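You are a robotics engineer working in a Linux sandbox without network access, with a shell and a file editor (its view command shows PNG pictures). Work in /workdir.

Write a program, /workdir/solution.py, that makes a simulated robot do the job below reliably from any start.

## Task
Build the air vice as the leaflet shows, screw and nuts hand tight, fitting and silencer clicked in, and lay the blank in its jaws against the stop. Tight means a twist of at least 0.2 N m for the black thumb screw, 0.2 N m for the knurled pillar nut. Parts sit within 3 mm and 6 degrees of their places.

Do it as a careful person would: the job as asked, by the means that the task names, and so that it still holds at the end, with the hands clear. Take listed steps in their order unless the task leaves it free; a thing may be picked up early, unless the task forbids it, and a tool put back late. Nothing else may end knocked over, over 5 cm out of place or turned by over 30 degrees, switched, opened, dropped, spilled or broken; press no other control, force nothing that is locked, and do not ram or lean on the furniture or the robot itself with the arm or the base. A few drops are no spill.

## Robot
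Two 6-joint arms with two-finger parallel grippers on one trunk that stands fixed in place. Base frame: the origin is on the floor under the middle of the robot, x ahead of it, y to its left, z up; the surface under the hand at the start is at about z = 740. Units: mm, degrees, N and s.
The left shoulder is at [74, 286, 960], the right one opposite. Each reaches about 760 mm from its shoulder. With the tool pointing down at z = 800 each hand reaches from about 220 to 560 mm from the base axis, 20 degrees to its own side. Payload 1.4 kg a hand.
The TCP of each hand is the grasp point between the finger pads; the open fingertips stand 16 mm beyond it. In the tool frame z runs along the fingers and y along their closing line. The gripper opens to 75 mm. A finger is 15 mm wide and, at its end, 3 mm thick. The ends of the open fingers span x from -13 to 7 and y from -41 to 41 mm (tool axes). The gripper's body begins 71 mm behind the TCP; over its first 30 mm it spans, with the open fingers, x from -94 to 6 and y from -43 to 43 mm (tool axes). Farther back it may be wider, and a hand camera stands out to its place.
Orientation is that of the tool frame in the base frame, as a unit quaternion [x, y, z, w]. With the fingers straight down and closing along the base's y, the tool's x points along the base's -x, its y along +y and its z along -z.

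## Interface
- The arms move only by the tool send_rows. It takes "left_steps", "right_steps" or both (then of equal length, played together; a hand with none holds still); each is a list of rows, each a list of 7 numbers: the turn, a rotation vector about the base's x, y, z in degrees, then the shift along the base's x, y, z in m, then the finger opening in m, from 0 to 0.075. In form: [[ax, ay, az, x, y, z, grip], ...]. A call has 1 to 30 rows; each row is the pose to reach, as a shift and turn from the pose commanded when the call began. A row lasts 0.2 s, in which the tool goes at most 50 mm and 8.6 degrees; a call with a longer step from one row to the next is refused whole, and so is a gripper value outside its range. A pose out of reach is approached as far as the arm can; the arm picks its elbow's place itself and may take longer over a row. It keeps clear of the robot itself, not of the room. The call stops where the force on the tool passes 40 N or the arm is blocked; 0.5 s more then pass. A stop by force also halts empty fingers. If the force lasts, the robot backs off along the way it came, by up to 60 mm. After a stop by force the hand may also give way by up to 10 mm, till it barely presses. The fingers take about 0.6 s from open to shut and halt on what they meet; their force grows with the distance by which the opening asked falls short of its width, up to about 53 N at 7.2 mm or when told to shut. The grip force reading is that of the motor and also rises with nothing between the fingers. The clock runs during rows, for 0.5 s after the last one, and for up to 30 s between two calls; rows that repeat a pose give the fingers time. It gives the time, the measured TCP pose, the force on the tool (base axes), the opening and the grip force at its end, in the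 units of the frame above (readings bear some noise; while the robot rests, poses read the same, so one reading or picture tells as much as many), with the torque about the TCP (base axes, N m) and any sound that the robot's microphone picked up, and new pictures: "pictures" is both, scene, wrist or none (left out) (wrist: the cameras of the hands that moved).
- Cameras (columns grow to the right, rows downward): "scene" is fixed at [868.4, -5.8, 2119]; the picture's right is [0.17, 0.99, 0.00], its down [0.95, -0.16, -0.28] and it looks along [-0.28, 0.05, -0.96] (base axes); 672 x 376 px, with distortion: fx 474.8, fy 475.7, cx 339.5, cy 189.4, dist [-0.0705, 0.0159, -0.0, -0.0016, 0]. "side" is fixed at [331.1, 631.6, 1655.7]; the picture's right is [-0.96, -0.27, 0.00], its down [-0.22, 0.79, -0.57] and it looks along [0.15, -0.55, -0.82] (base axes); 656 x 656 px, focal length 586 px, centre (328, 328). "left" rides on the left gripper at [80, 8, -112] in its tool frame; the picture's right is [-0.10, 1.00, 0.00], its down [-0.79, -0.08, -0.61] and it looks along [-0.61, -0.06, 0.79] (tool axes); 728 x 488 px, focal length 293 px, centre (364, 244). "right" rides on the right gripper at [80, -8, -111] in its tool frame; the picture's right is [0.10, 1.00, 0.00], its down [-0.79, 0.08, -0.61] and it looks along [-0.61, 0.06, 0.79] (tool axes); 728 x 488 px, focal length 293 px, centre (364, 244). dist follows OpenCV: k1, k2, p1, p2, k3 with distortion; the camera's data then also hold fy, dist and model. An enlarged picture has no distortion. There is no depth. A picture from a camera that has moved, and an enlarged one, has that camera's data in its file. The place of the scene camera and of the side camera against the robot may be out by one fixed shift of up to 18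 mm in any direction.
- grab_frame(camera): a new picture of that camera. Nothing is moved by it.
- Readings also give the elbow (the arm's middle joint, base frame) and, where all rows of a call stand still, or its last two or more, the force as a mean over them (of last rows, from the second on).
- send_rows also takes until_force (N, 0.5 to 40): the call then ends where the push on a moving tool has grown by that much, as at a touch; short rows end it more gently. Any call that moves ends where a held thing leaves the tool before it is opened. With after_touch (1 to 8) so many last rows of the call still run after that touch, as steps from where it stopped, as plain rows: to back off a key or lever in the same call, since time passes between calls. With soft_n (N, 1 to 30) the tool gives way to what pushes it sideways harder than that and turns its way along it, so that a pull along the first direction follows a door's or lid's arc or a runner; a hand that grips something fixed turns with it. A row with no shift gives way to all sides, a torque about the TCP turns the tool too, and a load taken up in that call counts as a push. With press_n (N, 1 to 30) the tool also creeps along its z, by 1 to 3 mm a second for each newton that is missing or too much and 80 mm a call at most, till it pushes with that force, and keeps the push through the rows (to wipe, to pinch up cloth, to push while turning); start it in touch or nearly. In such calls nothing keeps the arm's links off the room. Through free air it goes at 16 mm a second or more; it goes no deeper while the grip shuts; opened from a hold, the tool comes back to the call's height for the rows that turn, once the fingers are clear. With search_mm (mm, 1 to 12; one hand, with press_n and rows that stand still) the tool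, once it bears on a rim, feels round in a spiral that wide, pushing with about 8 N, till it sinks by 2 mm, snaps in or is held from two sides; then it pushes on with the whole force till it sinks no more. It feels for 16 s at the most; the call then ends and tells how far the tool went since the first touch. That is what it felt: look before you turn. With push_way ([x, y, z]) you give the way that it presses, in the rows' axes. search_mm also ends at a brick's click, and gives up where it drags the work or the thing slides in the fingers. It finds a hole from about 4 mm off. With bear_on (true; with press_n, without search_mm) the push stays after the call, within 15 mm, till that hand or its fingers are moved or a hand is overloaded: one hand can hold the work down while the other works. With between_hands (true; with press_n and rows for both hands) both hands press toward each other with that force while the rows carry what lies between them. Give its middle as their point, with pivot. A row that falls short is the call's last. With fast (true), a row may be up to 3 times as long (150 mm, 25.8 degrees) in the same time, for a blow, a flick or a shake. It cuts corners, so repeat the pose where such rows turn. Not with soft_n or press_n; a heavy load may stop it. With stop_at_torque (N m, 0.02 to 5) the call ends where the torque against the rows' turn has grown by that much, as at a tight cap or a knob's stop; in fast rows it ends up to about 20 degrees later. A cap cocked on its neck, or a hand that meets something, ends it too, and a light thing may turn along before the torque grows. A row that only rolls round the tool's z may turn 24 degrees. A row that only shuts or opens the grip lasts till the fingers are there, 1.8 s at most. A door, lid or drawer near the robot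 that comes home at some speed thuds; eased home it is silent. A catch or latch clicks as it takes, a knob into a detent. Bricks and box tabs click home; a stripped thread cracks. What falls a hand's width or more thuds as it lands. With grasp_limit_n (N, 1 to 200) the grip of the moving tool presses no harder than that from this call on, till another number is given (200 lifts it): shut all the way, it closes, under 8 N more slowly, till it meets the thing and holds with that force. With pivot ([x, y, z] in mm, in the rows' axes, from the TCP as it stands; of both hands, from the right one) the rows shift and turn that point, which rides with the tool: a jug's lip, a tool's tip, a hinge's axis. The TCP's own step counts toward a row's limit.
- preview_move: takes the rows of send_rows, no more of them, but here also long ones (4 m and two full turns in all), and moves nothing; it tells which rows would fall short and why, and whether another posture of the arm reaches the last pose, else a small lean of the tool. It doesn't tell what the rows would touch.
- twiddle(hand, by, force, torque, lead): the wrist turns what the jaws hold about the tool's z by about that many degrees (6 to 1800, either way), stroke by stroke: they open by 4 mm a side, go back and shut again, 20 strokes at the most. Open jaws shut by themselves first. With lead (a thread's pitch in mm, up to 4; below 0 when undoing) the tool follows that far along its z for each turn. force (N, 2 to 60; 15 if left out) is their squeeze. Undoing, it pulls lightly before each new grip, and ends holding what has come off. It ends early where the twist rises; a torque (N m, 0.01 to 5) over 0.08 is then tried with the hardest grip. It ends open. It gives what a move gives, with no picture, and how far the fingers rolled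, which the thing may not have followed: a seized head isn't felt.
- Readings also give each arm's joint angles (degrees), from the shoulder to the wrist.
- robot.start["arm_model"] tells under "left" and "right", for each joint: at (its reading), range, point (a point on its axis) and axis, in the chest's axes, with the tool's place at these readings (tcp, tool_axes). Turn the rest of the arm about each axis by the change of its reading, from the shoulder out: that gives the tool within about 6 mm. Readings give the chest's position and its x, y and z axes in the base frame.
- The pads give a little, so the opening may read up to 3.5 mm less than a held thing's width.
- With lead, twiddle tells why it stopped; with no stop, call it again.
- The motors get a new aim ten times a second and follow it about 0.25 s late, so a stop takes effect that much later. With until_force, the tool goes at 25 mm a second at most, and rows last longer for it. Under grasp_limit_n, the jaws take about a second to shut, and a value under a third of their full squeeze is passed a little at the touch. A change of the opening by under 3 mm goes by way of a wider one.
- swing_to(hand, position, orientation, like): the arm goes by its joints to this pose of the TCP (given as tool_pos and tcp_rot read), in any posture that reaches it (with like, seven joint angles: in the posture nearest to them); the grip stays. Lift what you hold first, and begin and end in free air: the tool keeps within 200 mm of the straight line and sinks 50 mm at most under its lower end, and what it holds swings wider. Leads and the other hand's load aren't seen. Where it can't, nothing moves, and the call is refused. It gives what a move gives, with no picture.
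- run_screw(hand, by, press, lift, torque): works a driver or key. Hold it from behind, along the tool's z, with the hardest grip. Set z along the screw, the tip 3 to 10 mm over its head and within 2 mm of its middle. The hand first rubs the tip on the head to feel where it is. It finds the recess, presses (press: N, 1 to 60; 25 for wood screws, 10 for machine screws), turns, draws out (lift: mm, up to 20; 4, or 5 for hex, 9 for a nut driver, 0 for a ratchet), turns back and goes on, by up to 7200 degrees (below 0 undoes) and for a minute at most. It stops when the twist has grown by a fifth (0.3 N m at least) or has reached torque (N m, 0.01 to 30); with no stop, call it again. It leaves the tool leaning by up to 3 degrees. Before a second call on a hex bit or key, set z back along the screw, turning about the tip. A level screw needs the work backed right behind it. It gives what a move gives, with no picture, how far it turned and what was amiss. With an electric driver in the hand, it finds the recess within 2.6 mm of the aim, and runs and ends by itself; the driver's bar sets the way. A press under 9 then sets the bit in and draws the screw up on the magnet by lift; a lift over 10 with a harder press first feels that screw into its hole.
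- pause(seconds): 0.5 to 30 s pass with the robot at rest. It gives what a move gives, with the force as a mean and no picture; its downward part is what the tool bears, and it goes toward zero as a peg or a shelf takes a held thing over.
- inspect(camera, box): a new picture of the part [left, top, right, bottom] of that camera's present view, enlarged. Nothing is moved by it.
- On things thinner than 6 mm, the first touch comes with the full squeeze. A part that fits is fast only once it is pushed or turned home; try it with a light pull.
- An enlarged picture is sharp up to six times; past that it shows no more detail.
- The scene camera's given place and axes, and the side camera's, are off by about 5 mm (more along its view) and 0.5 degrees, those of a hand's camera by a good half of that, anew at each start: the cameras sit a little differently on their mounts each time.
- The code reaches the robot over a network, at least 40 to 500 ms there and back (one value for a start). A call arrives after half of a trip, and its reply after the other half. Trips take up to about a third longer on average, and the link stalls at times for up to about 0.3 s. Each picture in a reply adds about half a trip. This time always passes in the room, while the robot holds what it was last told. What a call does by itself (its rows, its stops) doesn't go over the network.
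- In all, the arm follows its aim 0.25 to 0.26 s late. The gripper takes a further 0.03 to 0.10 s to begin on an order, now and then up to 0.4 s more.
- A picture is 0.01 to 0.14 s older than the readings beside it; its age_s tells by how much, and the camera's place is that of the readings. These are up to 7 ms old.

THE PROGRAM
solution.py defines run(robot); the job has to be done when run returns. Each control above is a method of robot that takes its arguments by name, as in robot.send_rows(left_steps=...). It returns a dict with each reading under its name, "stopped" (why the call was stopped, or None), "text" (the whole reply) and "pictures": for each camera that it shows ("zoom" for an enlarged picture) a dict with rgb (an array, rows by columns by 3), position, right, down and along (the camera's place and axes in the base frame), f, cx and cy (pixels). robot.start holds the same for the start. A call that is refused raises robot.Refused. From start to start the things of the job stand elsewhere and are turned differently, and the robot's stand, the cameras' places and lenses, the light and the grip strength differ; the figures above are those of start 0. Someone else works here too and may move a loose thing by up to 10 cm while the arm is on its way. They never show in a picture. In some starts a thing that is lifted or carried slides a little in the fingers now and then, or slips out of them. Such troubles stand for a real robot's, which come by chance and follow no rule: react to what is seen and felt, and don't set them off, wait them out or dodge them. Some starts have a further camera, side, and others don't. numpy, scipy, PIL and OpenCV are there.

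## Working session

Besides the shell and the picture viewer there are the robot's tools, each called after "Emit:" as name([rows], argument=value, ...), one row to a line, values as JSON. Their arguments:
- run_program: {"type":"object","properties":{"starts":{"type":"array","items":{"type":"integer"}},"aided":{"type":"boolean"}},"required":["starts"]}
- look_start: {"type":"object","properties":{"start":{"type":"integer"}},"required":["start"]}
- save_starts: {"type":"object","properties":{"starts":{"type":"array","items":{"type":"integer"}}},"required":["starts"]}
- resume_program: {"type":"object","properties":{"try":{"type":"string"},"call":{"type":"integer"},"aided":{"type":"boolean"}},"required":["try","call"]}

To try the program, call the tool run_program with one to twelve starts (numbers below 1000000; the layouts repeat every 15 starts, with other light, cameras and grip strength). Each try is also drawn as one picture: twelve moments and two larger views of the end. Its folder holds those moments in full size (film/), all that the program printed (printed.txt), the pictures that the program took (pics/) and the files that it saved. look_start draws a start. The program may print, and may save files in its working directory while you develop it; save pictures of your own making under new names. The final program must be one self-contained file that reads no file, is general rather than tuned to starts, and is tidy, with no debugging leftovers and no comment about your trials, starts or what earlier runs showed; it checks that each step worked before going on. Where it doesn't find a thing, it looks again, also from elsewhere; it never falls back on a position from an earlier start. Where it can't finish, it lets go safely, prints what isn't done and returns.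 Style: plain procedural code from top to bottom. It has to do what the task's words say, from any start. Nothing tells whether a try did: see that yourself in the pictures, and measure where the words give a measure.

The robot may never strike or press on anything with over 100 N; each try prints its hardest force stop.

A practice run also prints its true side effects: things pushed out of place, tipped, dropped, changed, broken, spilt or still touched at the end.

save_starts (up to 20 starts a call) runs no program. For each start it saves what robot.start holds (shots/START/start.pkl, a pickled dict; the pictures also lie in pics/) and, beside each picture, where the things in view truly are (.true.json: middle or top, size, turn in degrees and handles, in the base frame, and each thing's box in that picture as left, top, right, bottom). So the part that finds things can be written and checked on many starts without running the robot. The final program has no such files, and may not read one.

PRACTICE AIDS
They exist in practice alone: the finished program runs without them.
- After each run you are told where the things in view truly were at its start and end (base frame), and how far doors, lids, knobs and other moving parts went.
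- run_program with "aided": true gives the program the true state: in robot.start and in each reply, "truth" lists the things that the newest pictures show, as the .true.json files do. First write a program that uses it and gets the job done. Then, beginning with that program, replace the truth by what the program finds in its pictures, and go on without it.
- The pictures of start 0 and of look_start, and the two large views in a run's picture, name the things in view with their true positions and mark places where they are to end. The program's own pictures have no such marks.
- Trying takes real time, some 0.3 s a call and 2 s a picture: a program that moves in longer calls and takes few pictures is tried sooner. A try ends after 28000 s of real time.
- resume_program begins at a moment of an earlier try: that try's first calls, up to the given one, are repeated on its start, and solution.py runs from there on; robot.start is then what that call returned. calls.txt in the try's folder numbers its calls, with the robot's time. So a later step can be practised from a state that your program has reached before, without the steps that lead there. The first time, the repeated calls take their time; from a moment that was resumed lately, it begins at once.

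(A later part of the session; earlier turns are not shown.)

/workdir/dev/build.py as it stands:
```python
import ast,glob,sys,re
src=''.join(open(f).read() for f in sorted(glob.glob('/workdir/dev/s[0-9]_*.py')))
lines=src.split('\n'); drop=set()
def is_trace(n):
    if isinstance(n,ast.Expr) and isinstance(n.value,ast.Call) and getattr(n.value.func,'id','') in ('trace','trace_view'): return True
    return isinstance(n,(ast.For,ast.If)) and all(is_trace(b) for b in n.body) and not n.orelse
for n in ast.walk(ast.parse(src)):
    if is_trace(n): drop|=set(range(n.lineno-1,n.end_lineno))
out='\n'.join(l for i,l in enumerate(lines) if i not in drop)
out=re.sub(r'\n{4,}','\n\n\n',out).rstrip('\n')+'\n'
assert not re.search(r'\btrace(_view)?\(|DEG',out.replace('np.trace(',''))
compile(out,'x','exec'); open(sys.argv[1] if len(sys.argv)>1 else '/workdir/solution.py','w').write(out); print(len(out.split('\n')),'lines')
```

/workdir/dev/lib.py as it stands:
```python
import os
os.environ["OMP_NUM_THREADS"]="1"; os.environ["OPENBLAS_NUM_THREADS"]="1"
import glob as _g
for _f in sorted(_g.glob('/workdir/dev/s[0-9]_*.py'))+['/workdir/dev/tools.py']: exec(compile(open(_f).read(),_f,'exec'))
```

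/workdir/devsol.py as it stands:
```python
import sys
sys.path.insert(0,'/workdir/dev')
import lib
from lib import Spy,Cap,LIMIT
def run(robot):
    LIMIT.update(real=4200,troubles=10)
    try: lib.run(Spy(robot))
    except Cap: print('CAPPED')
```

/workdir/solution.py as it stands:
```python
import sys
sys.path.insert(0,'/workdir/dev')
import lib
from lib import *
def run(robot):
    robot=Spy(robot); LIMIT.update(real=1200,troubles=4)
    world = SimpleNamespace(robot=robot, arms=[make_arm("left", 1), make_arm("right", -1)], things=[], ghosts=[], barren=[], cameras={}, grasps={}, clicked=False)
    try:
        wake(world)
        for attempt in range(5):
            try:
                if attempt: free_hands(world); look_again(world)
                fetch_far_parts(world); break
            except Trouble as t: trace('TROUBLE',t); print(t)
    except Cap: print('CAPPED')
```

```bash
cd /workdir; cp dev/s[0-9]_*.py bak/; python3 dev/build.py /workdir/fallback.py; cp devsol.py solution.py
```

```text
2239 lines
```

Emit:
run_program(starts=[75,87,109,48,58,82,86,46,50,51])

```text
start 75: the program ran to its end; ended at 2337 s after 944 calls; force stops 0; side effects: none; picture: runs/056_start75/film.png
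truly, at the start (base frame, mm): short dowel pin middle [357.0, 159.0, 755.0], turned -155.0 degrees; short dowel pin middle [409.0, -347.0, 755.0], turned -2.0 degrees; fixed jaw middle [532.0, 367.0, 756.0], turned -94.0 degrees; sliding jaw middle [423.0, 464.0, 756.0], turned 27.0 degrees; keeper strip middle [719.0, 88.0, 745.0], turned -103.0 degrees; stepped soft jaw middle [542.0, 437.0, 760.0], turned 138.0 degrees; keeper strip middle [665.0, 305.0, 745.0], turned 150.0 degrees; stepped soft jaw middle [604.0, 498.0, 760.0], turned 176.0 degrees; air cylinder middle [592.0, -68.0, 761.0], turned -96.0 degrees; rod guard middle [572.0, -204.0, 758.0], turned -74.0 degrees; orange tipped stop pin middle [407.0, -133.0, 777.0], turned -90.0 degrees; trial blank middle [737.0, -74.0, 750.0], turned 75.0 degrees; black thumb screw middle [546.0, -319.0, 773.0], turned 86.0 degrees; knurled pillar nut middle [463.0, -43.0, 774.0], turned -90.0 degrees; knurled pillar nut middle [463.0, -97.0, 774.0], turned -90.0 degrees; knurled pillar nut middle [463.0, -151.0, 774.0], turned -90.0 degrees
truly, at the end (base frame, mm): short dowel pin middle [561.0, 266.0, 763.0], turned -135.0 degrees; short dowel pin middle [509.0, 266.0, 763.0], turned 35.0 degrees; fixed jaw middle [535.0, 261.0, 778.0], turned -90.0 degrees; sliding jaw middle [535.0, 147.0, 778.0], turned -91.0 degrees; keeper strip middle [580.0, 137.0, 773.0], turned -90.0 degrees; stepped soft jaw middle [535.0, 240.0, 782.0], turned -90.0 degrees; keeper strip middle [489.0, 137.0, 773.0], turned 91.0 degrees; stepped soft jaw middle [535.0, 169.0, 782.0], turned 89.0 degrees; air cylinder middle [534.0, 82.0, 783.0], turned -90.0 degrees; rod guard middle [534.0, 107.0, 780.0], turned -90.0 degrees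; orange tipped stop pin middle [573.0, 205.0, 781.0], turned -80.0 degrees; trial blank middle [535.0, 205.0, 807.0], turned -180.0 degrees; black thumb screw middle [535.0, 266.0, 785.0], turned -114.0 degrees; knurled pillar nut middle [587.0, 137.0, 797.0], turned -73.0 degrees; knurled pillar nut middle [587.0, 58.0, 797.0], turned -82.0 degrees; knurled pillar nut middle [483.0, 58.0, 797.0], turned 143.0 degrees
While fitting the rod guard: the fingers have landed on something beside the guard.
While fitting the silencer: the fingers missed the silencer.
The vice is built and the blank is in its jaws.

start 87: the program ran to its end; ended at 2729 s after 1002 calls; force stops 0; side effects: none; picture: runs/056_start87/film.png
truly, at the start (base frame, mm): short dowel pin middle [400.0, 61.0, 755.0], turned 158.0 degrees; short dowel pin middle [488.0, 35.0, 755.0], turned -15.0 degrees; fixed jaw middle [467.0, 218.0, 756.0], turned 143.0 degrees; sliding jaw middle [564.0, 458.0, 756.0], turned -68.0 degrees; keeper strip middle [432.0, 430.0, 745.0], turned -67.0 degrees; stepped soft jaw middle [541.0, 317.0, 760.0], turned -1.0 degrees; keeper strip middle [746.0, 103.0, 745.0], turned -14.0 degrees; stepped soft jaw middle [688.0, 296.0, 760.0], turned -150.0 degrees; air cylinder middle [638.0, -175.0, 761.0], turned -77.0 degrees; rod guard middle [753.0, -144.0, 758.0], turned 176.0 degrees; orange tipped stop pin middle [457.0, -183.0, 777.0], turned -90.0 degrees; trial blank middle [620.0, -344.0, 750.0], turned -146.0 degrees; black thumb screw middle [508.0, -393.0, 773.0], turned 143.0 degrees; knurled pillar nut middle [490.0, -36.0, 758.0], turned 152.0 degrees; knurled pillar nut middle [513.0, -147.0, 774.0], turned -90.0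 degrees; knurled pillar nut middle [492.0, -193.0, 774.0], turned -171.0 degrees
truly, at the end (base frame, mm): short dowel pin middle [606.0, 218.0, 763.0], turned -101.0 degrees; short dowel pin middle [554.0, 218.0, 763.0], turned 7.0 degrees; fixed jaw middle [580.0, 213.0, 778.0], turned -89.0 degrees; sliding jaw middle [581.0, 99.0, 778.0], turned -89.0 degrees; keeper strip middle [536.0, 88.0, 773.0], turned 90.0 degrees; stepped soft jaw middle [580.0, 192.0, 782.0], turned -89.0 degrees; keeper strip middle [626.0, 90.0, 773.0], turned -89.0 degrees; stepped soft jaw middle [580.0, 120.0, 782.0], turned 92.0 degrees; air cylinder middle [581.0, 33.0, 783.0], turned -89.0 degrees; rod guard middle [580.0, 60.0, 780.0], turned -89.0 degrees; orange tipped stop pin middle [618.0, 157.0, 781.0], turned -18.0 degrees; trial blank middle [580.0, 156.0, 807.0], turned -179.0 degrees; black thumb screw middle [580.0, 218.0, 785.0], turned -145.0 degrees; knurled pillar nut middle [633.0, 89.0, 797.0], turned 154.0 degrees; knurled pillar nut middle [634.0, 10.0, 797.0], turned -93.0 degrees; knurled pillar nut middle [530.0, 9.0, 797.0], turned 166.0 degrees
While fitting the air cylinder: stopped in row 8 (right hand): the held thing left the tool; the commanded pose is now the measured one.
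The vice is built and the blank is in its jaws.

start 109: the program ran to its end; ended at 3368 s after 1099 calls; force stops 0; side effects: none; picture: runs/056_start109/film.png
truly, at the start (base frame, mm): short dowel pin middle [442.0, 180.0, 755.0], turned -12.0 degrees; short dowel pin middle [412.0, -280.0, 755.0], turned 172.0 degrees; fixed jaw middle [452.0, 259.0, 756.0], turned -88.0 degrees; sliding jaw middle [544.0, 388.0, 756.0], turned 28.0 degrees; keeper strip middle [715.0, 261.0, 745.0], turned -96.0 degrees; stepped soft jaw middle [578.0, 296.0, 760.0], turned 76.0 degrees; keeper strip middle [775.0, 366.0, 745.0], turned -97.0 degrees; stepped soft jaw middle [480.0, 537.0, 760.0], turned -108.0 degrees; air cylinder middle [673.0, -136.0, 761.0], turned -62.0 degrees; rod guard middle [753.0, 59.0, 758.0], turned -149.0 degrees; orange tipped stop pin middle [457.0, -183.0, 777.0], turned -90.0 degrees; trial blank middle [651.0, -322.0, 750.0], turned -144.0 degrees; black thumb screw middle [572.0, -314.0, 773.0], turned -153.0 degrees; knurled pillar nut middle [453.0, -96.0, 774.0], turned -46.0 degrees; knurled pillar nut middle [496.0, -155.0, 774.0], turned -90.0 degrees; knurled pillar nut middle [457.0, -224.0, 774.0], turned -147.0 degrees
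truly, at the end (base frame, mm): short dowel pin middle [603.0, 219.0, 763.0], turned 58.0 degrees; short dowel pin middle [551.0, 218.0, 763.0], turned -68.0 degrees; fixed jaw middle [577.0, 213.0, 778.0], turned -89.0 degrees; sliding jaw middle [578.0, 101.0, 778.0], turned 91.0 degrees; keeper strip middle [624.0, 90.0, 773.0], turned -89.0 degrees; stepped soft jaw middle [578.0, 122.0, 782.0], turned 91.0 degrees; keeper strip middle [533.0, 89.0, 773.0], turned 91.0 degrees; stepped soft jaw middle [577.0, 193.0, 782.0], turned -90.0 degrees; air cylinder middle [579.0, 35.0, 783.0], turned -89.0 degrees; rod guard middle [577.0, 60.0, 780.0], turned 91.0 degrees; orange tipped stop pin middle [615.0, 157.0, 781.0], turned -90.0 degrees; trial blank middle [578.0, 157.0, 807.0], turned -179.0 degrees; black thumb screw middle [577.0, 218.0, 785.0], turned -79.0 degrees; knurled pillar nut middle [630.0, 90.0, 797.0], turned -9.0 degrees; knurled pillar nut middle [631.0, 11.0, 797.0], turned -93.0 degrees; knurled pillar nut middle [527.0, 10.0, 797.0], turned 122.0 degrees
While fitting the air cylinder: stopped in row 14 (right hand): the held thing left the tool; the commanded pose is now the measured one.
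While fitting the soft jaw: stopped in row 9 (left hand): the held thing left the tool; the commanded pose is now the measured one.
While fitting the blank: stopped in row 5 (right hand): the held thing left the tool; the commanded pose is now the measured one.
The vice is built and the blank is in its jaws.

start 48: the program ran to its end; ended at 2226 s after 883 calls; force stops 0; side effects: none; picture: runs/056_start48/film.png
truly, at the start (base frame, mm): short dowel pin middle [532.0, -175.0, 755.0], turned -56.0 degrees; short dowel pin middle [354.0, -37.0, 755.0], turned 116.0 degrees; fixed jaw middle [409.0, 358.0, 756.0], turned -72.0 degrees; sliding jaw middle [447.0, 444.0, 756.0], turned 93.0 degrees; keeper strip middle [595.0, 374.0, 745.0], turned -93.0 degrees; stepped soft jaw middle [576.0, 478.0, 760.0], turned -55.0 degrees; keeper strip middle [748.0, 539.0, 745.0], turned -7.0 degrees; stepped soft jaw middle [669.0, 547.0, 760.0], turned 45.0 degrees; air cylinder middle [679.0, -104.0, 761.0], turned 123.0 degrees; rod guard middle [544.0, -127.0, 758.0], turned -93.0 degrees; orange tipped stop pin middle [416.0, -133.0, 777.0], turned -88.0 degrees; trial blank middle [710.0, -254.0, 750.0], turned 98.0 degrees; black thumb screw middle [471.0, -296.0, 773.0], turned -8.0 degrees; knurled pillar nut middle [485.0, -40.0, 774.0], turned 21.0 degrees; knurled pillar nut middle [471.0, -96.0, 774.0], turned -88.0 degrees; knurled pillar nut middle [472.0, -150.0, 774.0], turned -88.0 degrees
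truly, at the end (base frame, mm): short dowel pin middle [509.0, 266.0, 763.0], turned 23.0 degrees; short dowel pin middle [561.0, 266.0, 763.0], turned 18.0 degrees; fixed jaw middle [535.0, 261.0, 778.0], turned -90.0 degrees; sliding jaw middle [535.0, 147.0, 778.0], turned -90.0 degrees; keeper strip middle [580.0, 137.0, 773.0], turned -90.0 degrees; stepped soft jaw middle [535.0, 240.0, 782.0], turned -90.0 degrees; keeper strip middle [490.0, 137.0, 773.0], turned 90.0 degrees; stepped soft jaw middle [534.0, 168.0, 782.0], turned 90.0 degrees; air cylinder middle [534.0, 82.0, 783.0], turned -90.0 degrees; rod guard middle [535.0, 109.0, 780.0], turned -90.0 degrees; orange tipped stop pin middle [573.0, 205.0, 781.0], turned -39.0 degrees; trial blank middle [535.0, 205.0, 807.0], turned 180.0 degrees; black thumb screw middle [535.0, 266.0, 785.0], turned 13.0 degrees; knurled pillar nut middle [587.0, 137.0, 797.0], turned 16.0 degrees; knurled pillar nut middle [587.0, 58.0, 797.0], turned -66.0 degrees; knurled pillar nut middle [483.0, 137.0, 797.0], turned 6.0 degrees
The vice is built and the blank is in its jaws.

start 58: the program ran to its end; ended at 2063 s after 814 calls; force stops 0; side effects: none; picture: runs/056_start58/film.png
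truly, at the start (base frame, mm): short dowel pin middle [375.0, 158.0, 755.0], turned -24.0 degrees; short dowel pin middle [374.0, 34.0, 755.0], turned -61.0 degrees; fixed jaw middle [408.0, 303.0, 756.0], turned -108.0 degrees; sliding jaw middle [528.0, 454.0, 756.0], turned 4.0 degrees; keeper strip middle [658.0, 470.0, 745.0], turned -170.0 degrees; stepped soft jaw middle [578.0, 321.0, 760.0], turned 112.0 degrees; keeper strip middle [659.0, 294.0, 745.0], turned 141.0 degrees; stepped soft jaw middle [580.0, 571.0, 760.0], turned -10.0 degrees; air cylinder middle [598.0, -91.0, 761.0], turned 124.0 degrees; rod guard middle [751.0, 41.0, 758.0], turned 44.0 degrees; orange tipped stop pin middle [407.0, -133.0, 777.0], turned -90.0 degrees; trial blank middle [751.0, -179.0, 750.0], turned 121.0 degrees; black thumb screw middle [489.0, -316.0, 773.0], turned -58.0 degrees; knurled pillar nut middle [467.0, -56.0, 774.0], turned -95.0 degrees; knurled pillar nut middle [463.0, -97.0, 774.0], turned -90.0 degrees; knurled pillar nut middle [463.0, -151.0, 774.0], turned -90.0 degrees
truly, at the end (base frame, mm): short dowel pin middle [561.0, 266.0, 763.0], turned -21.0 degrees; fixed jaw middle [535.0, 261.0, 778.0], turned -90.0 degrees; sliding jaw middle [535.0, 148.0, 778.0], turned -89.0 degrees; keeper strip middle [580.0, 137.0, 773.0], turned -90.0 degrees; stepped soft jaw middle [535.0, 240.0, 782.0], turned -90.0 degrees; keeper strip middle [490.0, 137.0, 773.0], turned 90.0 degrees; stepped soft jaw middle [535.0, 169.0, 782.0], turned 91.0 degrees; air cylinder middle [536.0, 83.0, 783.0], turned -90.0 degrees; rod guard middle [534.0, 109.0, 780.0], turned -90.0 degrees; orange tipped stop pin middle [573.0, 205.0, 781.0], turned -89.0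 degrees; trial blank middle [534.0, 206.0, 807.0], turned -180.0 degrees; black thumb screw middle [535.0, 266.0, 785.0], turned -36.0 degrees; knurled pillar nut middle [587.0, 137.0, 797.0], turned -95.0 degrees; knurled pillar nut middle [587.0, 58.0, 797.0], turned -80.0 degrees; knurled pillar nut middle [483.0, 137.0, 797.0], turned -170.0 degrees; knurled pillar nut middle [483.0, 58.0, 797.0], turned -139.0 degrees
The vice is built and the blank is in its jaws.

start 82: the program ran to its end; ended at 2340 s after 932 calls; force stops 0; side effects: none; picture: runs/056_start82/film.png
truly, at the start (base frame, mm): short dowel pin middle [375.0, 31.0, 755.0], turned -47.0 degrees; short dowel pin middle [380.0, 75.0, 755.0], turned -31.0 degrees; fixed jaw middle [414.0, 368.0, 756.0], turned -166.0 degrees; sliding jaw middle [416.0, 483.0, 756.0], turned 81.0 degrees; keeper strip middle [678.0, 294.0, 745.0], turned -31.0 degrees; stepped soft jaw middle [591.0, 324.0, 760.0], turned -142.0 degrees; keeper strip middle [646.0, 102.0, 745.0], turned 125.0 degrees; stepped soft jaw middle [565.0, 434.0, 760.0], turned 20.0 degrees; air cylinder middle [599.0, -125.0, 761.0], turned -98.0 degrees; rod guard middle [668.0, 3.0, 758.0], turned -123.0 degrees; orange tipped stop pin middle [407.0, -183.0, 777.0], turned -90.0 degrees; trial blank middle [553.0, -300.0, 750.0], turned 15.0 degrees; black thumb screw middle [517.0, -388.0, 773.0], turned -85.0 degrees; knurled pillar nut middle [463.0, -93.0, 774.0], turned -90.0 degrees; knurled pillar nut middle [463.0, -147.0, 774.0], turned -90.0 degrees; knurled pillar nut middle [463.0, -201.0, 774.0], turned -90.0 degrees
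truly, at the end (base frame, mm): short dowel pin middle [554.0, 219.0, 763.0], turned -15.0 degrees; short dowel pin middle [502.0, 219.0, 763.0], turned 59.0 degrees; fixed jaw middle [528.0, 214.0, 778.0], turned -89.0 degrees; sliding jaw middle [529.0, 100.0, 778.0], turned 90.0 degrees; keeper strip middle [484.0, 90.0, 773.0], turned 91.0 degrees; stepped soft jaw middle [529.0, 122.0, 782.0], turned 90.0 degrees; keeper strip middle [575.0, 90.0, 773.0], turned -89.0 degrees; stepped soft jaw middle [528.0, 194.0, 782.0], turned -89.0 degrees; air cylinder middle [530.0, 35.0, 783.0], turned -89.0 degrees; rod guard middle [529.0, 63.0, 780.0], turned 92.0 degrees; orange tipped stop pin middle [567.0, 158.0, 781.0], turned -89.0 degrees; trial blank middle [530.0, 158.0, 807.0], turned 1.0 degrees; black thumb screw middle [528.0, 219.0, 785.0], turned -28.0 degrees; knurled pillar nut middle [581.0, 91.0, 797.0], turned -127.0 degrees; knurled pillar nut middle [477.0, 89.0, 797.0], turned 174.0 degrees; knurled pillar nut middle [479.0, 10.0, 797.0], turned -25.0 degrees
While fitting the fixed jaw: stopped in row 19 (left hand): the held thing left the tool; the commanded pose is now the measured one.
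While fitting the fixed jaw: the guard is not where it was.
The vice is built and the blank is in its jaws.

start 86: the program ran to its end; ended at 1919 s after 722 calls; force stops 0; side effects: none; picture: runs/056_start86/film.png
truly, at the start (base frame, mm): short dowel pin middle [512.0, -262.0, 755.0], turned 59.0 degrees; short dowel pin middle [460.0, -470.0, 755.0], turned -87.0 degrees; fixed jaw middle [251.0, 208.0, 756.0], turned -8.0 degrees; sliding jaw middle [343.0, 312.0, 756.0], turned -158.0 degrees; keeper strip middle [530.0, 247.0, 745.0], turned -27.0 degrees; stepped soft jaw middle [490.0, 115.0, 760.0], turned -44.0 degrees; keeper strip middle [526.0, 34.0, 745.0], turned -110.0 degrees; stepped soft jaw middle [313.0, 89.0, 760.0], turned 163.0 degrees; air cylinder middle [453.0, -377.0, 761.0], turned -89.0 degrees; rod guard middle [592.0, -399.0, 758.0], turned 178.0 degrees; orange tipped stop pin middle [257.0, -369.0, 777.0], turned -87.0 degrees; trial blank middle [537.0, -495.0, 750.0], turned -151.0 degrees; black thumb screw middle [369.0, -526.0, 773.0], turned -14.0 degrees; knurled pillar nut middle [267.0, -201.0, 758.0], turned 90.0 degrees; knurled pillar nut middle [310.0, -330.0, 774.0], turned -87.0 degrees; knurled pillar nut middle [314.0, -384.0, 774.0], turned -87.0 degrees
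truly, at the end (base frame, mm): short dowel pin middle [359.0, 16.0, 763.0], turned 148.0 degrees; short dowel pin middle [411.0, 16.0, 763.0], turned -146.0 degrees; fixed jaw middle [385.0, 12.0, 778.0], turned -90.0 degrees; sliding jaw middle [384.0, -103.0, 778.0], turned 90.0 degrees; keeper strip middle [340.0, -112.0, 773.0], turned 90.0 degrees; stepped soft jaw middle [384.0, -82.0, 782.0], turned 90.0 degrees; keeper strip middle [430.0, -113.0, 773.0], turned -90.0 degrees; stepped soft jaw middle [384.0, -9.0, 782.0], turned -90.0 degrees; air cylinder middle [384.0, -168.0, 783.0], turned -89.0 degrees; rod guard middle [384.0, -142.0, 780.0], turned -90.0 degrees; orange tipped stop pin middle [423.0, -45.0, 781.0], turned 54.0 degrees; trial blank middle [385.0, -44.0, 807.0], turned 180.0 degrees; black thumb screw middle [385.0, 16.0, 785.0], turned 107.0 degrees; knurled pillar nut middle [333.0, -192.0, 797.0], turned -104.0 degrees; knurled pillar nut middle [437.0, -192.0, 797.0], turned -4.0 degrees; knurled pillar nut middle [437.0, -113.0, 797.0], turned -86.0 degrees
While fitting the fitting: the arm does not get there.
While fitting the fitting: the arm does not get there.
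The vice is built and the blank is in its jaws.

start 46: the program ran to its end; ended at 2781 s after 1066 calls; force stops 0; side effects: none; picture: runs/056_start46/film.png
truly, at the start (base frame, mm): short dowel pin middle [428.0, -46.0, 755.0], turned -53.0 degrees; short dowel pin middle [607.0, -162.0, 755.0], turned 40.0 degrees; fixed jaw middle [460.0, 253.0, 756.0], turned -166.0 degrees; sliding jaw middle [495.0, 371.0, 756.0], turned -93.0 degrees; keeper strip middle [464.0, 56.0, 745.0], turned -110.0 degrees; stepped soft jaw middle [728.0, 303.0, 760.0], turned 24.0 degrees; keeper strip middle [615.0, 229.0, 745.0], turned 164.0 degrees; stepped soft jaw middle [615.0, 413.0, 760.0], turned 36.0 degrees; air cylinder middle [722.0, -206.0, 761.0], turned 112.0 degrees; rod guard middle [528.0, -499.0, 758.0], turned 127.0 degrees; orange tipped stop pin middle [462.0, -246.0, 777.0], turned -88.0 degrees; trial blank middle [680.0, -385.0, 750.0], turned 62.0 degrees; black thumb screw middle [585.0, -330.0, 773.0], turned -5.0 degrees; knurled pillar nut middle [490.0, -63.0, 758.0], turned -64.0 degrees; knurled pillar nut middle [481.0, -163.0, 774.0], turned -47.0 degrees; knurled pillar nut middle [554.0, -189.0, 758.0], turned -50.0 degrees
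truly, at the end (base frame, mm): short dowel pin middle [611.0, 166.0, 763.0], turned -79.0 degrees; short dowel pin middle [559.0, 166.0, 763.0], turned 101.0 degrees; fixed jaw middle [585.0, 161.0, 778.0], turned -90.0 degrees; sliding jaw middle [585.0, 47.0, 778.0], turned -90.0 degrees; keeper strip middle [630.0, 37.0, 773.0], turned -90.0 degrees; stepped soft jaw middle [585.0, 69.0, 782.0], turned 90.0 degrees; keeper strip middle [539.0, 37.0, 773.0], turned 90.0 degrees; stepped soft jaw middle [585.0, 140.0, 782.0], turned -90.0 degrees; air cylinder middle [584.0, -18.0, 783.0], turned -90.0 degrees; rod guard middle [584.0, 9.0, 780.0], turned 90.0 degrees; orange tipped stop pin middle [622.0, 105.0, 781.0], turned -68.0 degrees; trial blank middle [584.0, 105.0, 807.0], turned -179.0 degrees; black thumb screw middle [585.0, 166.0, 785.0], turned 61.0 degrees; knurled pillar nut middle [637.0, 37.0, 797.0], turned -86.0 degrees; knurled pillar nut middle [533.0, -42.0, 797.0], turned -160.0 degrees; knurled pillar nut middle [533.0, 37.0, 797.0], turned -81.0 degrees
The vice is built and the blank is in its jaws.

start 50: the program ran to its end; ended at 2157 s after 843 calls; force stops 0; side effects: none; picture: runs/056_start50/film.png
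truly, at the start (base frame, mm): short dowel pin middle [430.0, -24.0, 755.0], turned 73.0 degrees; short dowel pin middle [385.0, 100.0, 755.0], turned -139.0 degrees; fixed jaw middle [401.0, 222.0, 756.0], turned -30.0 degrees; sliding jaw middle [556.0, 487.0, 756.0], turned 120.0 degrees; keeper strip middle [670.0, 43.0, 745.0], turned -51.0 degrees; stepped soft jaw middle [606.0, 213.0, 760.0], turned -85.0 degrees; keeper strip middle [752.0, 331.0, 745.0], turned 133.0 degrees; stepped soft jaw middle [531.0, 321.0, 760.0], turned 83.0 degrees; air cylinder middle [648.0, -169.0, 761.0], turned 180.0 degrees; rod guard middle [629.0, -426.0, 758.0], turned -123.0 degrees; orange tipped stop pin middle [407.0, -233.0, 777.0], turned -90.0 degrees; trial blank middle [649.0, -308.0, 750.0], turned 99.0 degrees; black thumb screw middle [480.0, -473.0, 773.0], turned 25.0 degrees; knurled pillar nut middle [497.0, -112.0, 758.0], turned -10.0 degrees; knurled pillar nut middle [463.0, -197.0, 774.0], turned -90.0 degrees; knurled pillar nut middle [503.0, -275.0, 758.0], turned 61.0 degrees
truly, at the end (base frame, mm): short dowel pin middle [561.0, 166.0, 763.0], turned -13.0 degrees; short dowel pin middle [509.0, 166.0, 763.0], turned 146.0 degrees; fixed jaw middle [535.0, 161.0, 778.0], turned -90.0 degrees; sliding jaw middle [535.0, 46.0, 778.0], turned 91.0 degrees; keeper strip middle [580.0, 37.0, 773.0], turned -89.0 degrees; stepped soft jaw middle [534.0, 68.0, 782.0], turned 90.0 degrees; keeper strip middle [489.0, 37.0, 773.0], turned 90.0 degrees; stepped soft jaw middle [535.0, 141.0, 782.0], turned -90.0 degrees; air cylinder middle [534.0, -19.0, 783.0], turned -90.0 degrees; rod guard middle [534.0, 5.0, 780.0], turned -91.0 degrees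; orange tipped stop pin middle [573.0, 105.0, 781.0], turned -50.0 degrees; trial blank middle [534.0, 105.0, 807.0], turned 0.0 degrees; black thumb screw middle [535.0, 166.0, 785.0], turned 99.0 degrees; knurled pillar nut middle [587.0, 37.0, 797.0], turned -32.0 degrees; knurled pillar nut middle [483.0, 37.0, 797.0], turned 153.0 degrees; knurled pillar nut middle [587.0, -42.0, 797.0], turned 138.0 degrees
While fitting the soft jaw: stopped in row 5 (left hand): the held thing left the tool; the commanded pose is now the measured one.
The vice is built and the blank is in its jaws.

start 51: the program ran to its end; ended at 2453 s after 888 calls; force stops 0; side effects: none; picture: runs/056_start51/film.png
truly, at the start (base frame, mm): short dowel pin middle [693.0, -14.0, 755.0], turned 126.0 degrees; short dowel pin middle [559.0, -388.0, 755.0], turned 71.0 degrees; fixed jaw middle [460.0, 374.0, 756.0], turned 179.0 degrees; sliding jaw middle [393.0, 405.0, 756.0], turned 159.0 degrees; keeper strip middle [661.0, 347.0, 745.0], turned -167.0 degrees; stepped soft jaw middle [587.0, 414.0, 760.0], turned 8.0 degrees; keeper strip middle [388.0, 215.0, 745.0], turned 13.0 degrees; stepped soft jaw middle [478.0, 475.0, 760.0], turned -43.0 degrees; air cylinder middle [582.0, -100.0, 761.0], turned -88.0 degrees; rod guard middle [496.0, -344.0, 758.0], turned 64.0 degrees; orange tipped stop pin middle [407.0, -133.0, 777.0], turned -90.0 degrees; trial blank middle [782.0, -186.0, 750.0], turned -99.0 degrees; black thumb screw middle [564.0, -272.0, 773.0], turned 61.0 degrees; knurled pillar nut middle [463.0, -43.0, 774.0], turned -90.0 degrees; knurled pillar nut middle [463.0, -97.0, 774.0], turned -90.0 degrees; knurled pillar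 nut middle [463.0, -151.0, 774.0], turned -90.0 degrees
truly, at the end (base frame, mm): short dowel pin middle [509.0, 266.0, 763.0], turned 105.0 degrees; fixed jaw middle [535.0, 260.0, 778.0], turned -90.0 degrees; sliding jaw middle [535.0, 147.0, 778.0], turned -90.0 degrees; keeper strip middle [490.0, 137.0, 773.0], turned 90.0 degrees; stepped soft jaw middle [534.0, 169.0, 782.0], turned 90.0 degrees; keeper strip middle [580.0, 137.0, 773.0], turned -90.0 degrees; stepped soft jaw middle [535.0, 240.0, 782.0], turned -90.0 degrees; air cylinder middle [534.0, 82.0, 783.0], turned -90.0 degrees; rod guard middle [533.0, 106.0, 780.0], turned 90.0 degrees; orange tipped stop pin middle [572.0, 205.0, 781.0], turned -39.0 degrees; trial blank middle [534.0, 205.0, 807.0], turned -180.0 degrees; black thumb screw middle [535.0, 266.0, 785.0], turned 81.0 degrees; knurled pillar nut middle [587.0, 137.0, 797.0], turned -50.0 degrees; knurled pillar nut middle [587.0, 58.0, 797.0], turned -103.0 degrees; knurled pillar nut middle [483.0, 58.0, 797.0], turned -87.0 degrees; knurled pillar nut middle [483.0, 137.0, 797.0], turned 46.0 degrees
While fitting the air cylinder: the cylinder is not where it was.
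The vice is built and the blank is in its jaws.
```

```bash
cd /workdir; dev/S $(ls runs | grep ^056); grep -c SHORT runs/056*/log.txt
```

```text
== 056_start109
56 dowel;72 dowel;121 fixed;245 screw;265 slider;292 keeper;338 keeper;347 T r held thing left tool; comm;395 cylinder;536 nut;668 nut;766 nut;880 nut;886 T l held thing left tool; comm;918 soft;934 soft;991 guard;1010 silencer;1029 fitting;1046 pin;1054 T r held thing left tool; com;1097 blank;
== 056_start46
58 dowel;81 dowel;101 fixed;221 screw;261 slider;282 keeper;308 keeper;350 cylinder;531 nut;682 nut;793 nut;906 nut;937 soft;964 soft;982 guard;998 silencer;1014 fitting;1033 pin;1064 blank;
== 056_start48
64 dowel;83 dowel;100 fixed;178 screw;221 slider;241 keeper;314 keeper;346 cylinder;460 nut;572 nut;639 nut;706 nut;722 soft;742 soft;776 guard;795 silencer;832 fitting;849 pin;881 blank;
== 056_start50
53 dowel;70 dowel;104 fixed;171 screw;187 slider;204 keeper;249 keeper;271 cylinder;412 nut;522 nut;587 nut;652 nut;672 soft;688 T l held thing left tool; comm;720 soft;742 guard;774 silencer;790 fitting;810 pin;841 blank;
== 056_start51
73 dowel;120 dowel;140 fixed;219 screw;236 slider;263 keeper;291 keeper;296 T cylinder is not where it was;326 cylinder;429 nut;550 nut;619 nut;686 nut;702 soft;732 soft;753 guard;770 silencer;789 fitting;809 pin;886 blank;
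== 056_start58
55 dowel;72 dowel;119 fixed;197 screw;213 slider;240 keeper;268 keeper;297 cylinder;397 nut;509 nut;578 nut;645 nut;662 soft;695 soft;713 guard;733 silencer;752 fitting;769 pin;812 blank;
== 056_start75
64 dowel;98 dowel;141 fixed;222 screw;266 slider;283 keeper;324 keeper;344 cylinder;457 nut;572 nut;642 nut;719 nut;736 soft;752 soft;758 T fingers have landed on something;808 guard;828 T fingers missed silencer;864 silencer;882 fitting;902 pin;942 blank;
== 056_start82
61 dowel;92 dowel;98 T l held thing left tool; comma;119 T guard is not where it was;170 fixed;248 screw;288 slider;315 keeper;342 keeper;363 cylinder;501 nut;625 nut;690 nut;795 nut;811 soft;827 soft;844 guard;863 silencer;879 fitting;898 pin;930 blank;
== 056_start86
72 dowel;89 dowel;110 fixed;175 screw;222 slider;242 keeper;260 keeper;283 cylinder;345 nut;410 nut;470 nut;547 nut;563 soft;590 soft;610 guard;628 silencer;633 T arm does not get there;636 T arm does not get there;686 fitting;703 pin;720 blank;
== 056_start87
53 dowel;69 dowel;120 fixed;231 screw;247 slider;264 keeper;291 keeper;300 T r held thing left tool; comm;328 cylinder;458 nut;601 nut;682 nut;801 nut;818 soft;852 soft;891 guard;911 silencer;948 fitting;967 pin;1000 blank;
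runs/056_start109/log.txt:0
runs/056_start46/log.txt:0
runs/056_start48/log.txt:0
runs/056_start50/log.txt:0
runs/056_start51/log.txt:1
runs/056_start58/log.txt:0
runs/056_start75/log.txt:0
runs/056_start82/log.txt:0
runs/056_start86/log.txt:8
runs/056_start87/log.txt:0
```

```bash
cd /workdir; ls runs/056_start50 runs/056_start50/film; for r in runs/056*; do echo $r; grep -E "HOME\? guard" $r/log.txt | tr -s ' ' | cut -c1-110; done; W=140 dev/G 056_start50 722 742 vice bearings
```

```text
runs/056_start50:
calls.txt
ck
film
film.png
log.txt
o
pics
printed.txt
solution.py

runs/056_start50/film:
00_0s.png
01_69s.png
02_107s.png
03_205s.png
04_329s.png
05_528s.png
06_743s.png
07_1023s.png
08_1269s.png
09_1567s.png
10_1844s.png
11_2157s.png
runs/056_start109
[956 2994s 2467r] HOME? guard 0.91 295 [-2.41 0.98 -0.45 -0.01 0.27 0.48]
[960 3002s 2473r] HOME? guard 0.80 260 [-1.83 1.94 -1. 0.64 -0.51 0.63]
[964 3010s 2478r] HOME? guard 0.93 219 [-3.34 1.23 0.14 0.42 -0.03 0.83]
[991 3094s 2563r] HOME? guard 0.75 292 [ 0.82 -1.5 -0.34 -0.06 0.17 0.24]
runs/056_start46
[982 2611s 2286r] HOME? guard 0.94 247 [-1.56 -0.54 0.38 0.55 0.2 0.28]
runs/056_start48
[776 2013s 1792r] HOME? guard 0.88 277 [-0.2 0.57 -0.25 -0.06 1.06 0.42]
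runs/056_start50
[738 1948s 1766r] HOME? guard 0.95 240 [ 2.55 -0.37 0.08 0.35 -0.07 -1.16]
[742 1954s 1771r] HOME? guard 0.96 150 [ 0.94 0.02 -0.87 0.16 0.47 -1.04]
runs/056_start51
[753 2099s 1827r] HOME? guard 1.00 68 [-0.56 -1.72 0.06 0.05 -0.09 -0.4 ]
runs/056_start58
[713 1840s 1694r] HOME? guard 0.85 278 [-0.19 -0.74 -0.32 0.17 0.3 0.17]
runs/056_start75
[808 2050s 1860r] HOME? guard 0.82 279 [ 1.55 -0.44 -0.15 -0.14 0.32 0.27]
runs/056_start82
[844 2160s 1967r] HOME? guard 0.80 263 [-0.54 -1. -0.42 -0.05 -0.03 0.92]
runs/056_start86
[610 1673s 1528r] HOME? guard 0.95 135 [-0.64 -0.49 -0.38 0.02 1.72 -0.21]
runs/056_start87
[891 2498s 2223r] HOME? guard 0.92 206 [-0.11 -1.3 -0.13 0.22 0.08 0.15]
724 alight [1.4 -2.4 -1.6 0.2 -0.3 -0.3] J3 75 True
725 closely guard 0.97 259 [-1.47 -3.72 -4.14 -1.06 0.29 -0.38]
726 alight [0.8 -0.1 -0.4 0.2 -0.1 -0.3] J3 78 False
727 gripped 31.80 [-0.42 -0.02 0.87 0.04 0.04 0.37]
728 site True 5.65 [519. 17. 762.] gap 9
729 alight [0.3 -0.6 -0.5 0.2 -0.2 -0.1] J3 75 True
732 held guard 0.93 264 [0.29 -0.07 -0.36 -0.11 -0.07 -0.03]
733 alight [-0.3 -0.3 -0.7 0.1 0.1 0.1] J3 75 False
733 peck 0 [0.2 -0.4 13.6] early 16.33
738 HOME? guard 0.95 240 [2.55 -0.37 0.08 0.35 -0.07 -1.16]
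739 alight [-0.2 -1.2 -0.7 -0.1 0.1 -0.3] J3 73 True
742 HOME? guard 0.96 150 [0.94 0.02 -0.87 0.16 0.47 -1.04]
742 DONE guard
742 plan silencer right pick 0.09 direct 0.25 0.25 via 1000.00 tilt 24.86 J3 131.14
```

View /workdir/runs/056_start50/film.png

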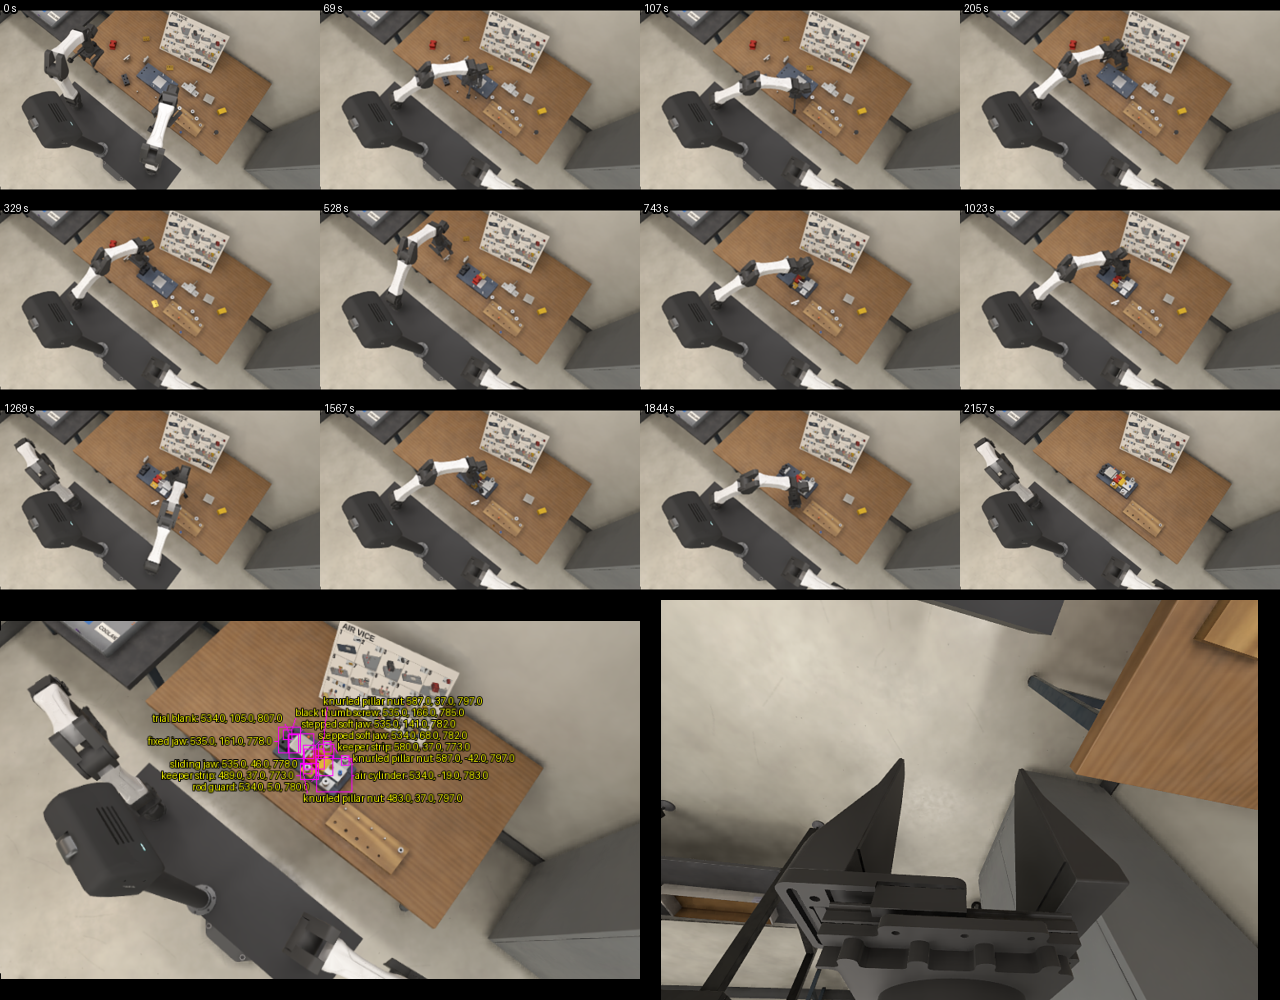

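```bash
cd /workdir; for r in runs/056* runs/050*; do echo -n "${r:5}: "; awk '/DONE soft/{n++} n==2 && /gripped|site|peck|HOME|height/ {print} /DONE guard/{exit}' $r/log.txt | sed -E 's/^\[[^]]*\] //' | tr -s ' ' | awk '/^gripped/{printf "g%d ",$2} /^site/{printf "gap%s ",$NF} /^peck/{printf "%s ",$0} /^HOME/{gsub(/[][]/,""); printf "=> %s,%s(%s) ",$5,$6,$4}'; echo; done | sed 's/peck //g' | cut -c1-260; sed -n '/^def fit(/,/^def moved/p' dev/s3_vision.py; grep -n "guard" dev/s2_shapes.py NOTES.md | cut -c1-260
```

```text
056_start109: g50 gap6.50 0 [ 0.2 3.8 24.9] early 8.88 1 [ 0.4 0.9 21.6] early 8.88 2 [ 0.2 -0.2 18.4] early 8.88 => -2.41,0.98(295) => -1.83,1.94(260) => -3.34,1.23(219) g57 gap9 0 [1. 1.9 0.8] early 0 g50 gap9 0 [ 0.2 -2.3 11.5] early 16.17 1 [-1.8 -2.5 8.2]
056_start46: g31 gap9 0 [-0.2 0.2 14. ] early 15.30 => -1.56,-0.54(247) 
056_start48: g50 gap9 0 [-0.6 -0.6 -1.5] early 0 g50 gap6.50 0 [ 0. -0. 14.] early 2.74 => -0.2,0.57(277) 
056_start50: g31 gap9 0 [ 0.2 -0.4 13.6] early 16.33 => 2.55,-0.37(240) => 0.94,0.02(150) 
056_start51: g50 gap6.50 0 [-1.1 1.1 16.1] early 6.88 1 [-0.4 -0.4 13.5] early 6.88 => -0.56,-1.72(68) 
056_start58: g50 gap6.50 0 [ 0.7 0.7 15. ] early 0.54 => -0.19,-0.74(278) 
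056_start75: g50 gap9 0 [-1.4 -0.7 0. ] early 0 g50 gap6.50 0 [ 0.4 0. 13.7] early 2.54 => 1.55,-0.44(279) 
056_start82: g50 gap6.50 0 [-0.1 0.1 14. ] early 6.11 => -0.54,-1.(263) 
056_start86: g50 gap6.50 0 [-0.6 0.5 14.5] early 0 => -0.64,-0.49(135) 
056_start87: g50 gap9 0 [-1.4 1.8 1. ] early 0 g31 gap9 0 [-0.6 -1.3 11.9] early 15.58 1 [ 0.4 -1. 13.6] early 15.58 => -0.11,-1.3(206) 
050_start31: g50 gap9 0 [-1.1 0.4 0.7] early 1.35 g50 gap6.50 0 [ 0.7 -0.9 11.8] early 11.30 => 0.09,-0.52(66) 
050_start33: g50 gap9 0 [-1.5 0.6 -1.5] early 0 g50 gap6.50 0 [-0.1 0.9 14.6] early 2.24 => -0.83,-0.92(277) 
050_start35: g31 gap9 0 [ 0.2 -0.1 14.9] early 16.21 => -0.2,-0.64(271) 
050_start40: g50 gap9 0 [-1.3 1.1 1.1] early 0 g31 gap9 0 [ 0.6 0.4 14.6] early 15.42 => 0.86,-0.28(206) 
050_start42: g50 gap6.50 0 [-0.6 -0.3 6.7] early 7.24 => 0.42,3.39(311) => 0.23,1.34(251) 
050_start44: g50 gap6.50 0 [ 0.9 0.5 13.5] early 3.16 => 0.05,0.88(281) 
050_start54: g50 gap9 0 [-2.1 1.2 -0.9] early 0 g50 gap6.50 0 [-0.7 -0.4 13. ] early 2.75 => -0.82,-0.77(274) 
050_start56: g50 gap6.50 0 [ 0.4 0.4 14.6] early 0 => -0.09,-1.23(145) 
def fit(things, views, blockers, prior, pivot, reach, start=np.eye(4), most=500):
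    """Finds the motion X of the things, taken as one body, that lays their edges on the pictures'.

    prior is X's covariance about pivot, reach how far off (mm) start may be. Gives X, what the
    pictures alone know of it, the share of the edges that were found and their number.
    """
    X, stiffness = start, np.linalg.inv(prior)
    scales = [view["f"] / np.linalg.norm(apply(X, pivot) - view["T"][:3, 3]) for view in views]
    stages = int(np.clip(np.ceil(np.log2(reach * max(scales) / 2)), 1, 5))
    for stage in range(stages + 1):
        if stage in (0, stages - 1):
            seen = [visible_edges(view, moved(things, X), blockers, most=most) for view in views]
            seen_at = X
        data = []
        for view, scale, (points, directions, doubts) in zip(views, scales, seen):
            if len(points) > 3:
                since = X @ inv(seen_at)
                width = 2.0 if stage == stages else max(reach * scale / 2 ** stage, 2.5)
                at, normals = edge_normals(view, apply(since, points), directions @ since[:3, :3].T)
                slack = doubts * view["f"] / project(view, points)[1]
                data.append((view, apply(inv(seen_at), points), at, normals, np.hypot(width / 2, slack), slack,
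                             *edges_across(view, at, normals, width + min(2 * slack.max(), 5))))
        for _ in range(4):
            known, pull, found, count = np.zeros((6, 6)), np.zeros(6), 0.0, 0
            for view, points, at, normals, width, slack, offsets, strength in data:
                points = apply(X, points)
                now, depth = project(view, points)
                miss = offsets - ((now - at) * normals).sum(1)[:, None]
                weights = strength * np.exp(-0.5 * (miss / width[:, None]) ** 2)
                total = weights.sum(1)
                error = (weights ** 2 * miss).sum(1) / ((weights ** 2).sum(1) + 1e-12)
                push = np.c_[normals * view["f"], -((now - view["c"]) * normals).sum(1)] / depth[:, None]
                push = push @ view["T"][:3, :3].T
                J = np.c_[push, np.cross(points - apply(X, pivot), push)]
                trust = total ** 2 / (total ** 2 + 0.08) / (0.6 * width ** 3 + 12 * slack ** 2)
                known += J.T @ (J * trust[:, None])
                pull += J.T @ (trust * error)
                found += np.minimum(weights.max(1) * 1.4, 1).sum()
                count += len(points)
            twist = np.linalg.solve(known + stiffness, pull - stiffness @ pose_twist(X, pivot))
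            X = twist_pose(twist, apply(X, pivot)) @ X
    twist = pose_twist(X, pivot)
    odd = max(twist @ stiffness @ twist - 16, 0)
    return dict(X=X, known=known, support=found / max(count, 1) - 0.006 * odd, count=count)


def edge_maps(view, level):
    """Eight maps (0 to 255) of how clearly an edge of each direction runs close by each pixel."""
    if ("edges", level) not in view["cache"]:
        image = halved(view, level).astype(np.float32)
        image = cv2.GaussianBlur(image, (0, 0), 0.7) - 0.9 * cv2.GaussianBlur(image, (0, 0), 2.2)
        gx, gy = cv2.Sobel(image, -1, 1, 0), cv2.Sobel(image, -1, 0, 1)
        xx, yy, xy = (cv2.transform(g, np.ones((1, 3))) for g in (gx * gx, gy * gy, gx * gy))
        energy = np.hypot(xx - yy, 2 * xy) + 1e-6
        clear = energy / (energy + (3.2 * view_grain(view) / 1.6 ** level + 7) ** 2)
        clear *= energy > 0.25 * cv2.dilate(energy, np.ones((5, 5), np.uint8))
        cosine, sine = (xx - yy) / energy, 2 * xy / energy
        maps = []
        for angle in np.arange(8) * np.pi / 4:
            match = np.clip((cosine * float(np.cos(angle)) + sine * float(np.sin(angle)) - 0.55) * 3, 0, 1)
            near = cv2.GaussianBlur(cv2.dilate(match * clear, np.ones((3, 3), np.uint8)), (0, 0), 1.0)
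            maps.append(np.clip(near - 0.6 * cv2.blur(near, (21, 21)), 0, 1) * 255)
        view["cache"]["edges", level] = np.array(maps, np.uint8)
    return view["cache"]["edges", level]


def edge_scores(view, points, directions, level, reach):
    """How well the edge points match the picture for each shift (in pixels of that level)."""
    stride = len(points) // 200 + 1
    at, normals = edge_normals(view, points[::stride], directions[::stride])
    channels = np.rint(np.arctan2(normals[:, 1], normals[:, 0]) * 8 / np.pi).astype(int) % 8
    maps, total = edge_maps(view, level), np.zeros((2 * reach + 1,) * 2, np.uint16)
    for channel, (u, v) in zip(channels, np.rint(at / 2 ** level - reach).astype(int).tolist()):
        u0, u1, v0, v1 = max(u, 0), min(u + len(total), maps.shape[2]), max(v, 0), min(v + len(total), maps.shape[1])
        if u0 < u1 and v0 < v1:
            total[v0 - v:v1 - v, u0 - u:u1 - u] += maps[channel, v0:v1, u0:u1]
    return total / (255 * len(at))


def search(things, views, blockers, prior, pivot, tries, level=1):
    """Like fit, where the prior is too wide for it: tries poses from the prior in the first view."""
    view, random = views[0], np.random.default_rng(1)
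    points, directions, _ = visible_edges(view, things, blockers, 4.0, 200)
    if len(points) < 8:
        return dict(X=np.eye(4), known=np.zeros((6, 6)), support=0.0, count=0)
    centre = points[np.linalg.norm(points - np.median(points, axis=0), axis=1).argmin()]
    home, depth = project(view, centre)
    H = np.array([project(view, apply(twist_pose(1e-3 * e, pivot), centre))[0] - home for e in np.eye(6)]).T * 1e3
    in_picture = H @ prior @ H.T
    gain = prior @ H.T @ np.linalg.inv(in_picture)
    reach = int(min(3.2 * np.sqrt(np.linalg.eigvalsh(in_picture).max()), 220) / 2 ** level) + 2
    shifts = (np.mgrid[-reach:reach + 1, -reach:reach + 1][::-1].transpose(1, 2, 0)) * 2 ** level
    unlikely = 0.004 * ((shifts @ np.linalg.inv(in_picture)) * shifts).sum(2)
    guesses = []
    for i in range(tries):
        twist = np.linalg.cholesky(prior) @ random.standard_normal(6) * (i > 0)
        twist -= gain @ H @ twist
        X = twist_pose(twist, pivot)
        scores = edge_scores(view, apply(X, points), directions @ X[:3, :3].T, level, reach) - unlikely
        aim = project(view, apply(X, centre))[0] + shifts.reshape(-1, 2)[scores.argmax()]
        for _ in range(2):
            twist += gain @ (aim - project(view, apply(twist_pose(twist, pivot), centre))[0])
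        guesses.append((scores.max(), twist_pose(twist, pivot)))
    guesses.sort(key=lambda guess: -guess[0])
    fits = [fit(things, views, blockers, prior, pivot, 5 * 2 ** level * depth / view["f"], X, 250)
            for _, X in guesses[:1 + tries // 12]]
    best = max(fits, key=lambda f: f["support"] * min(1, f["count"] / (0.6 * len(points))))
    return fit(things, views, blockers, prior, pivot, 3 * depth / view["f"], best["X"])


def locate(thing, views, blockers, likely, possible, pivot):
    """Searches for a thing within a likely prior and, unless it is plainly there, within a wider one too."""
    near = search([thing], views, blockers, likely, pivot, 12)
    if near["support"] > 0.85:
        return near
    far = search([thing], views, blockers, possible, pivot, 150)
    return far if far["support"] * min(1, far["count"] / (0.7 * near["count"] + 1)) > near["support"] + 0.07 else near
dev/s2_shapes.py:46:    guard=shape([(-16.4, 16.4, -25.5, 25.5, 33.6, 36.3), (-16.4, 16.4, 22.7, 25.5, 0, 33.6),
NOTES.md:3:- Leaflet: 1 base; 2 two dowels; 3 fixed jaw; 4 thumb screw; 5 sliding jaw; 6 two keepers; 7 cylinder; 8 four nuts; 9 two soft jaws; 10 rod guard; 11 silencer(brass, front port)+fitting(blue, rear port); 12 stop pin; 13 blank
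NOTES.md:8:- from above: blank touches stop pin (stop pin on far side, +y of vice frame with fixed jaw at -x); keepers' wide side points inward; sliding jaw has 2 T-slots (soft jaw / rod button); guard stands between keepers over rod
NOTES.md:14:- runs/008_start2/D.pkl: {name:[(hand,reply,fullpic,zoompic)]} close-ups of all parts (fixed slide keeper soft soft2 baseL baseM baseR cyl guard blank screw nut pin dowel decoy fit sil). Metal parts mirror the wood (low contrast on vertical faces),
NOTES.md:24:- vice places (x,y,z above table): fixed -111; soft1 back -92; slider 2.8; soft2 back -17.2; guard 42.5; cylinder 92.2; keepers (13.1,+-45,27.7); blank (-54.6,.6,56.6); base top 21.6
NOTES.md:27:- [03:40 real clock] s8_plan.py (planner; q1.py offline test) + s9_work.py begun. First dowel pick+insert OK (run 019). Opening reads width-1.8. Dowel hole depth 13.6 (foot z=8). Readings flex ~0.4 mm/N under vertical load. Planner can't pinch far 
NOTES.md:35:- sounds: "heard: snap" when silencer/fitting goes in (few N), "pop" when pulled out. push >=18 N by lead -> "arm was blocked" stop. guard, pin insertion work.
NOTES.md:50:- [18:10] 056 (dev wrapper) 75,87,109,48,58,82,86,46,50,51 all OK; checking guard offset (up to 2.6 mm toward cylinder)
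```

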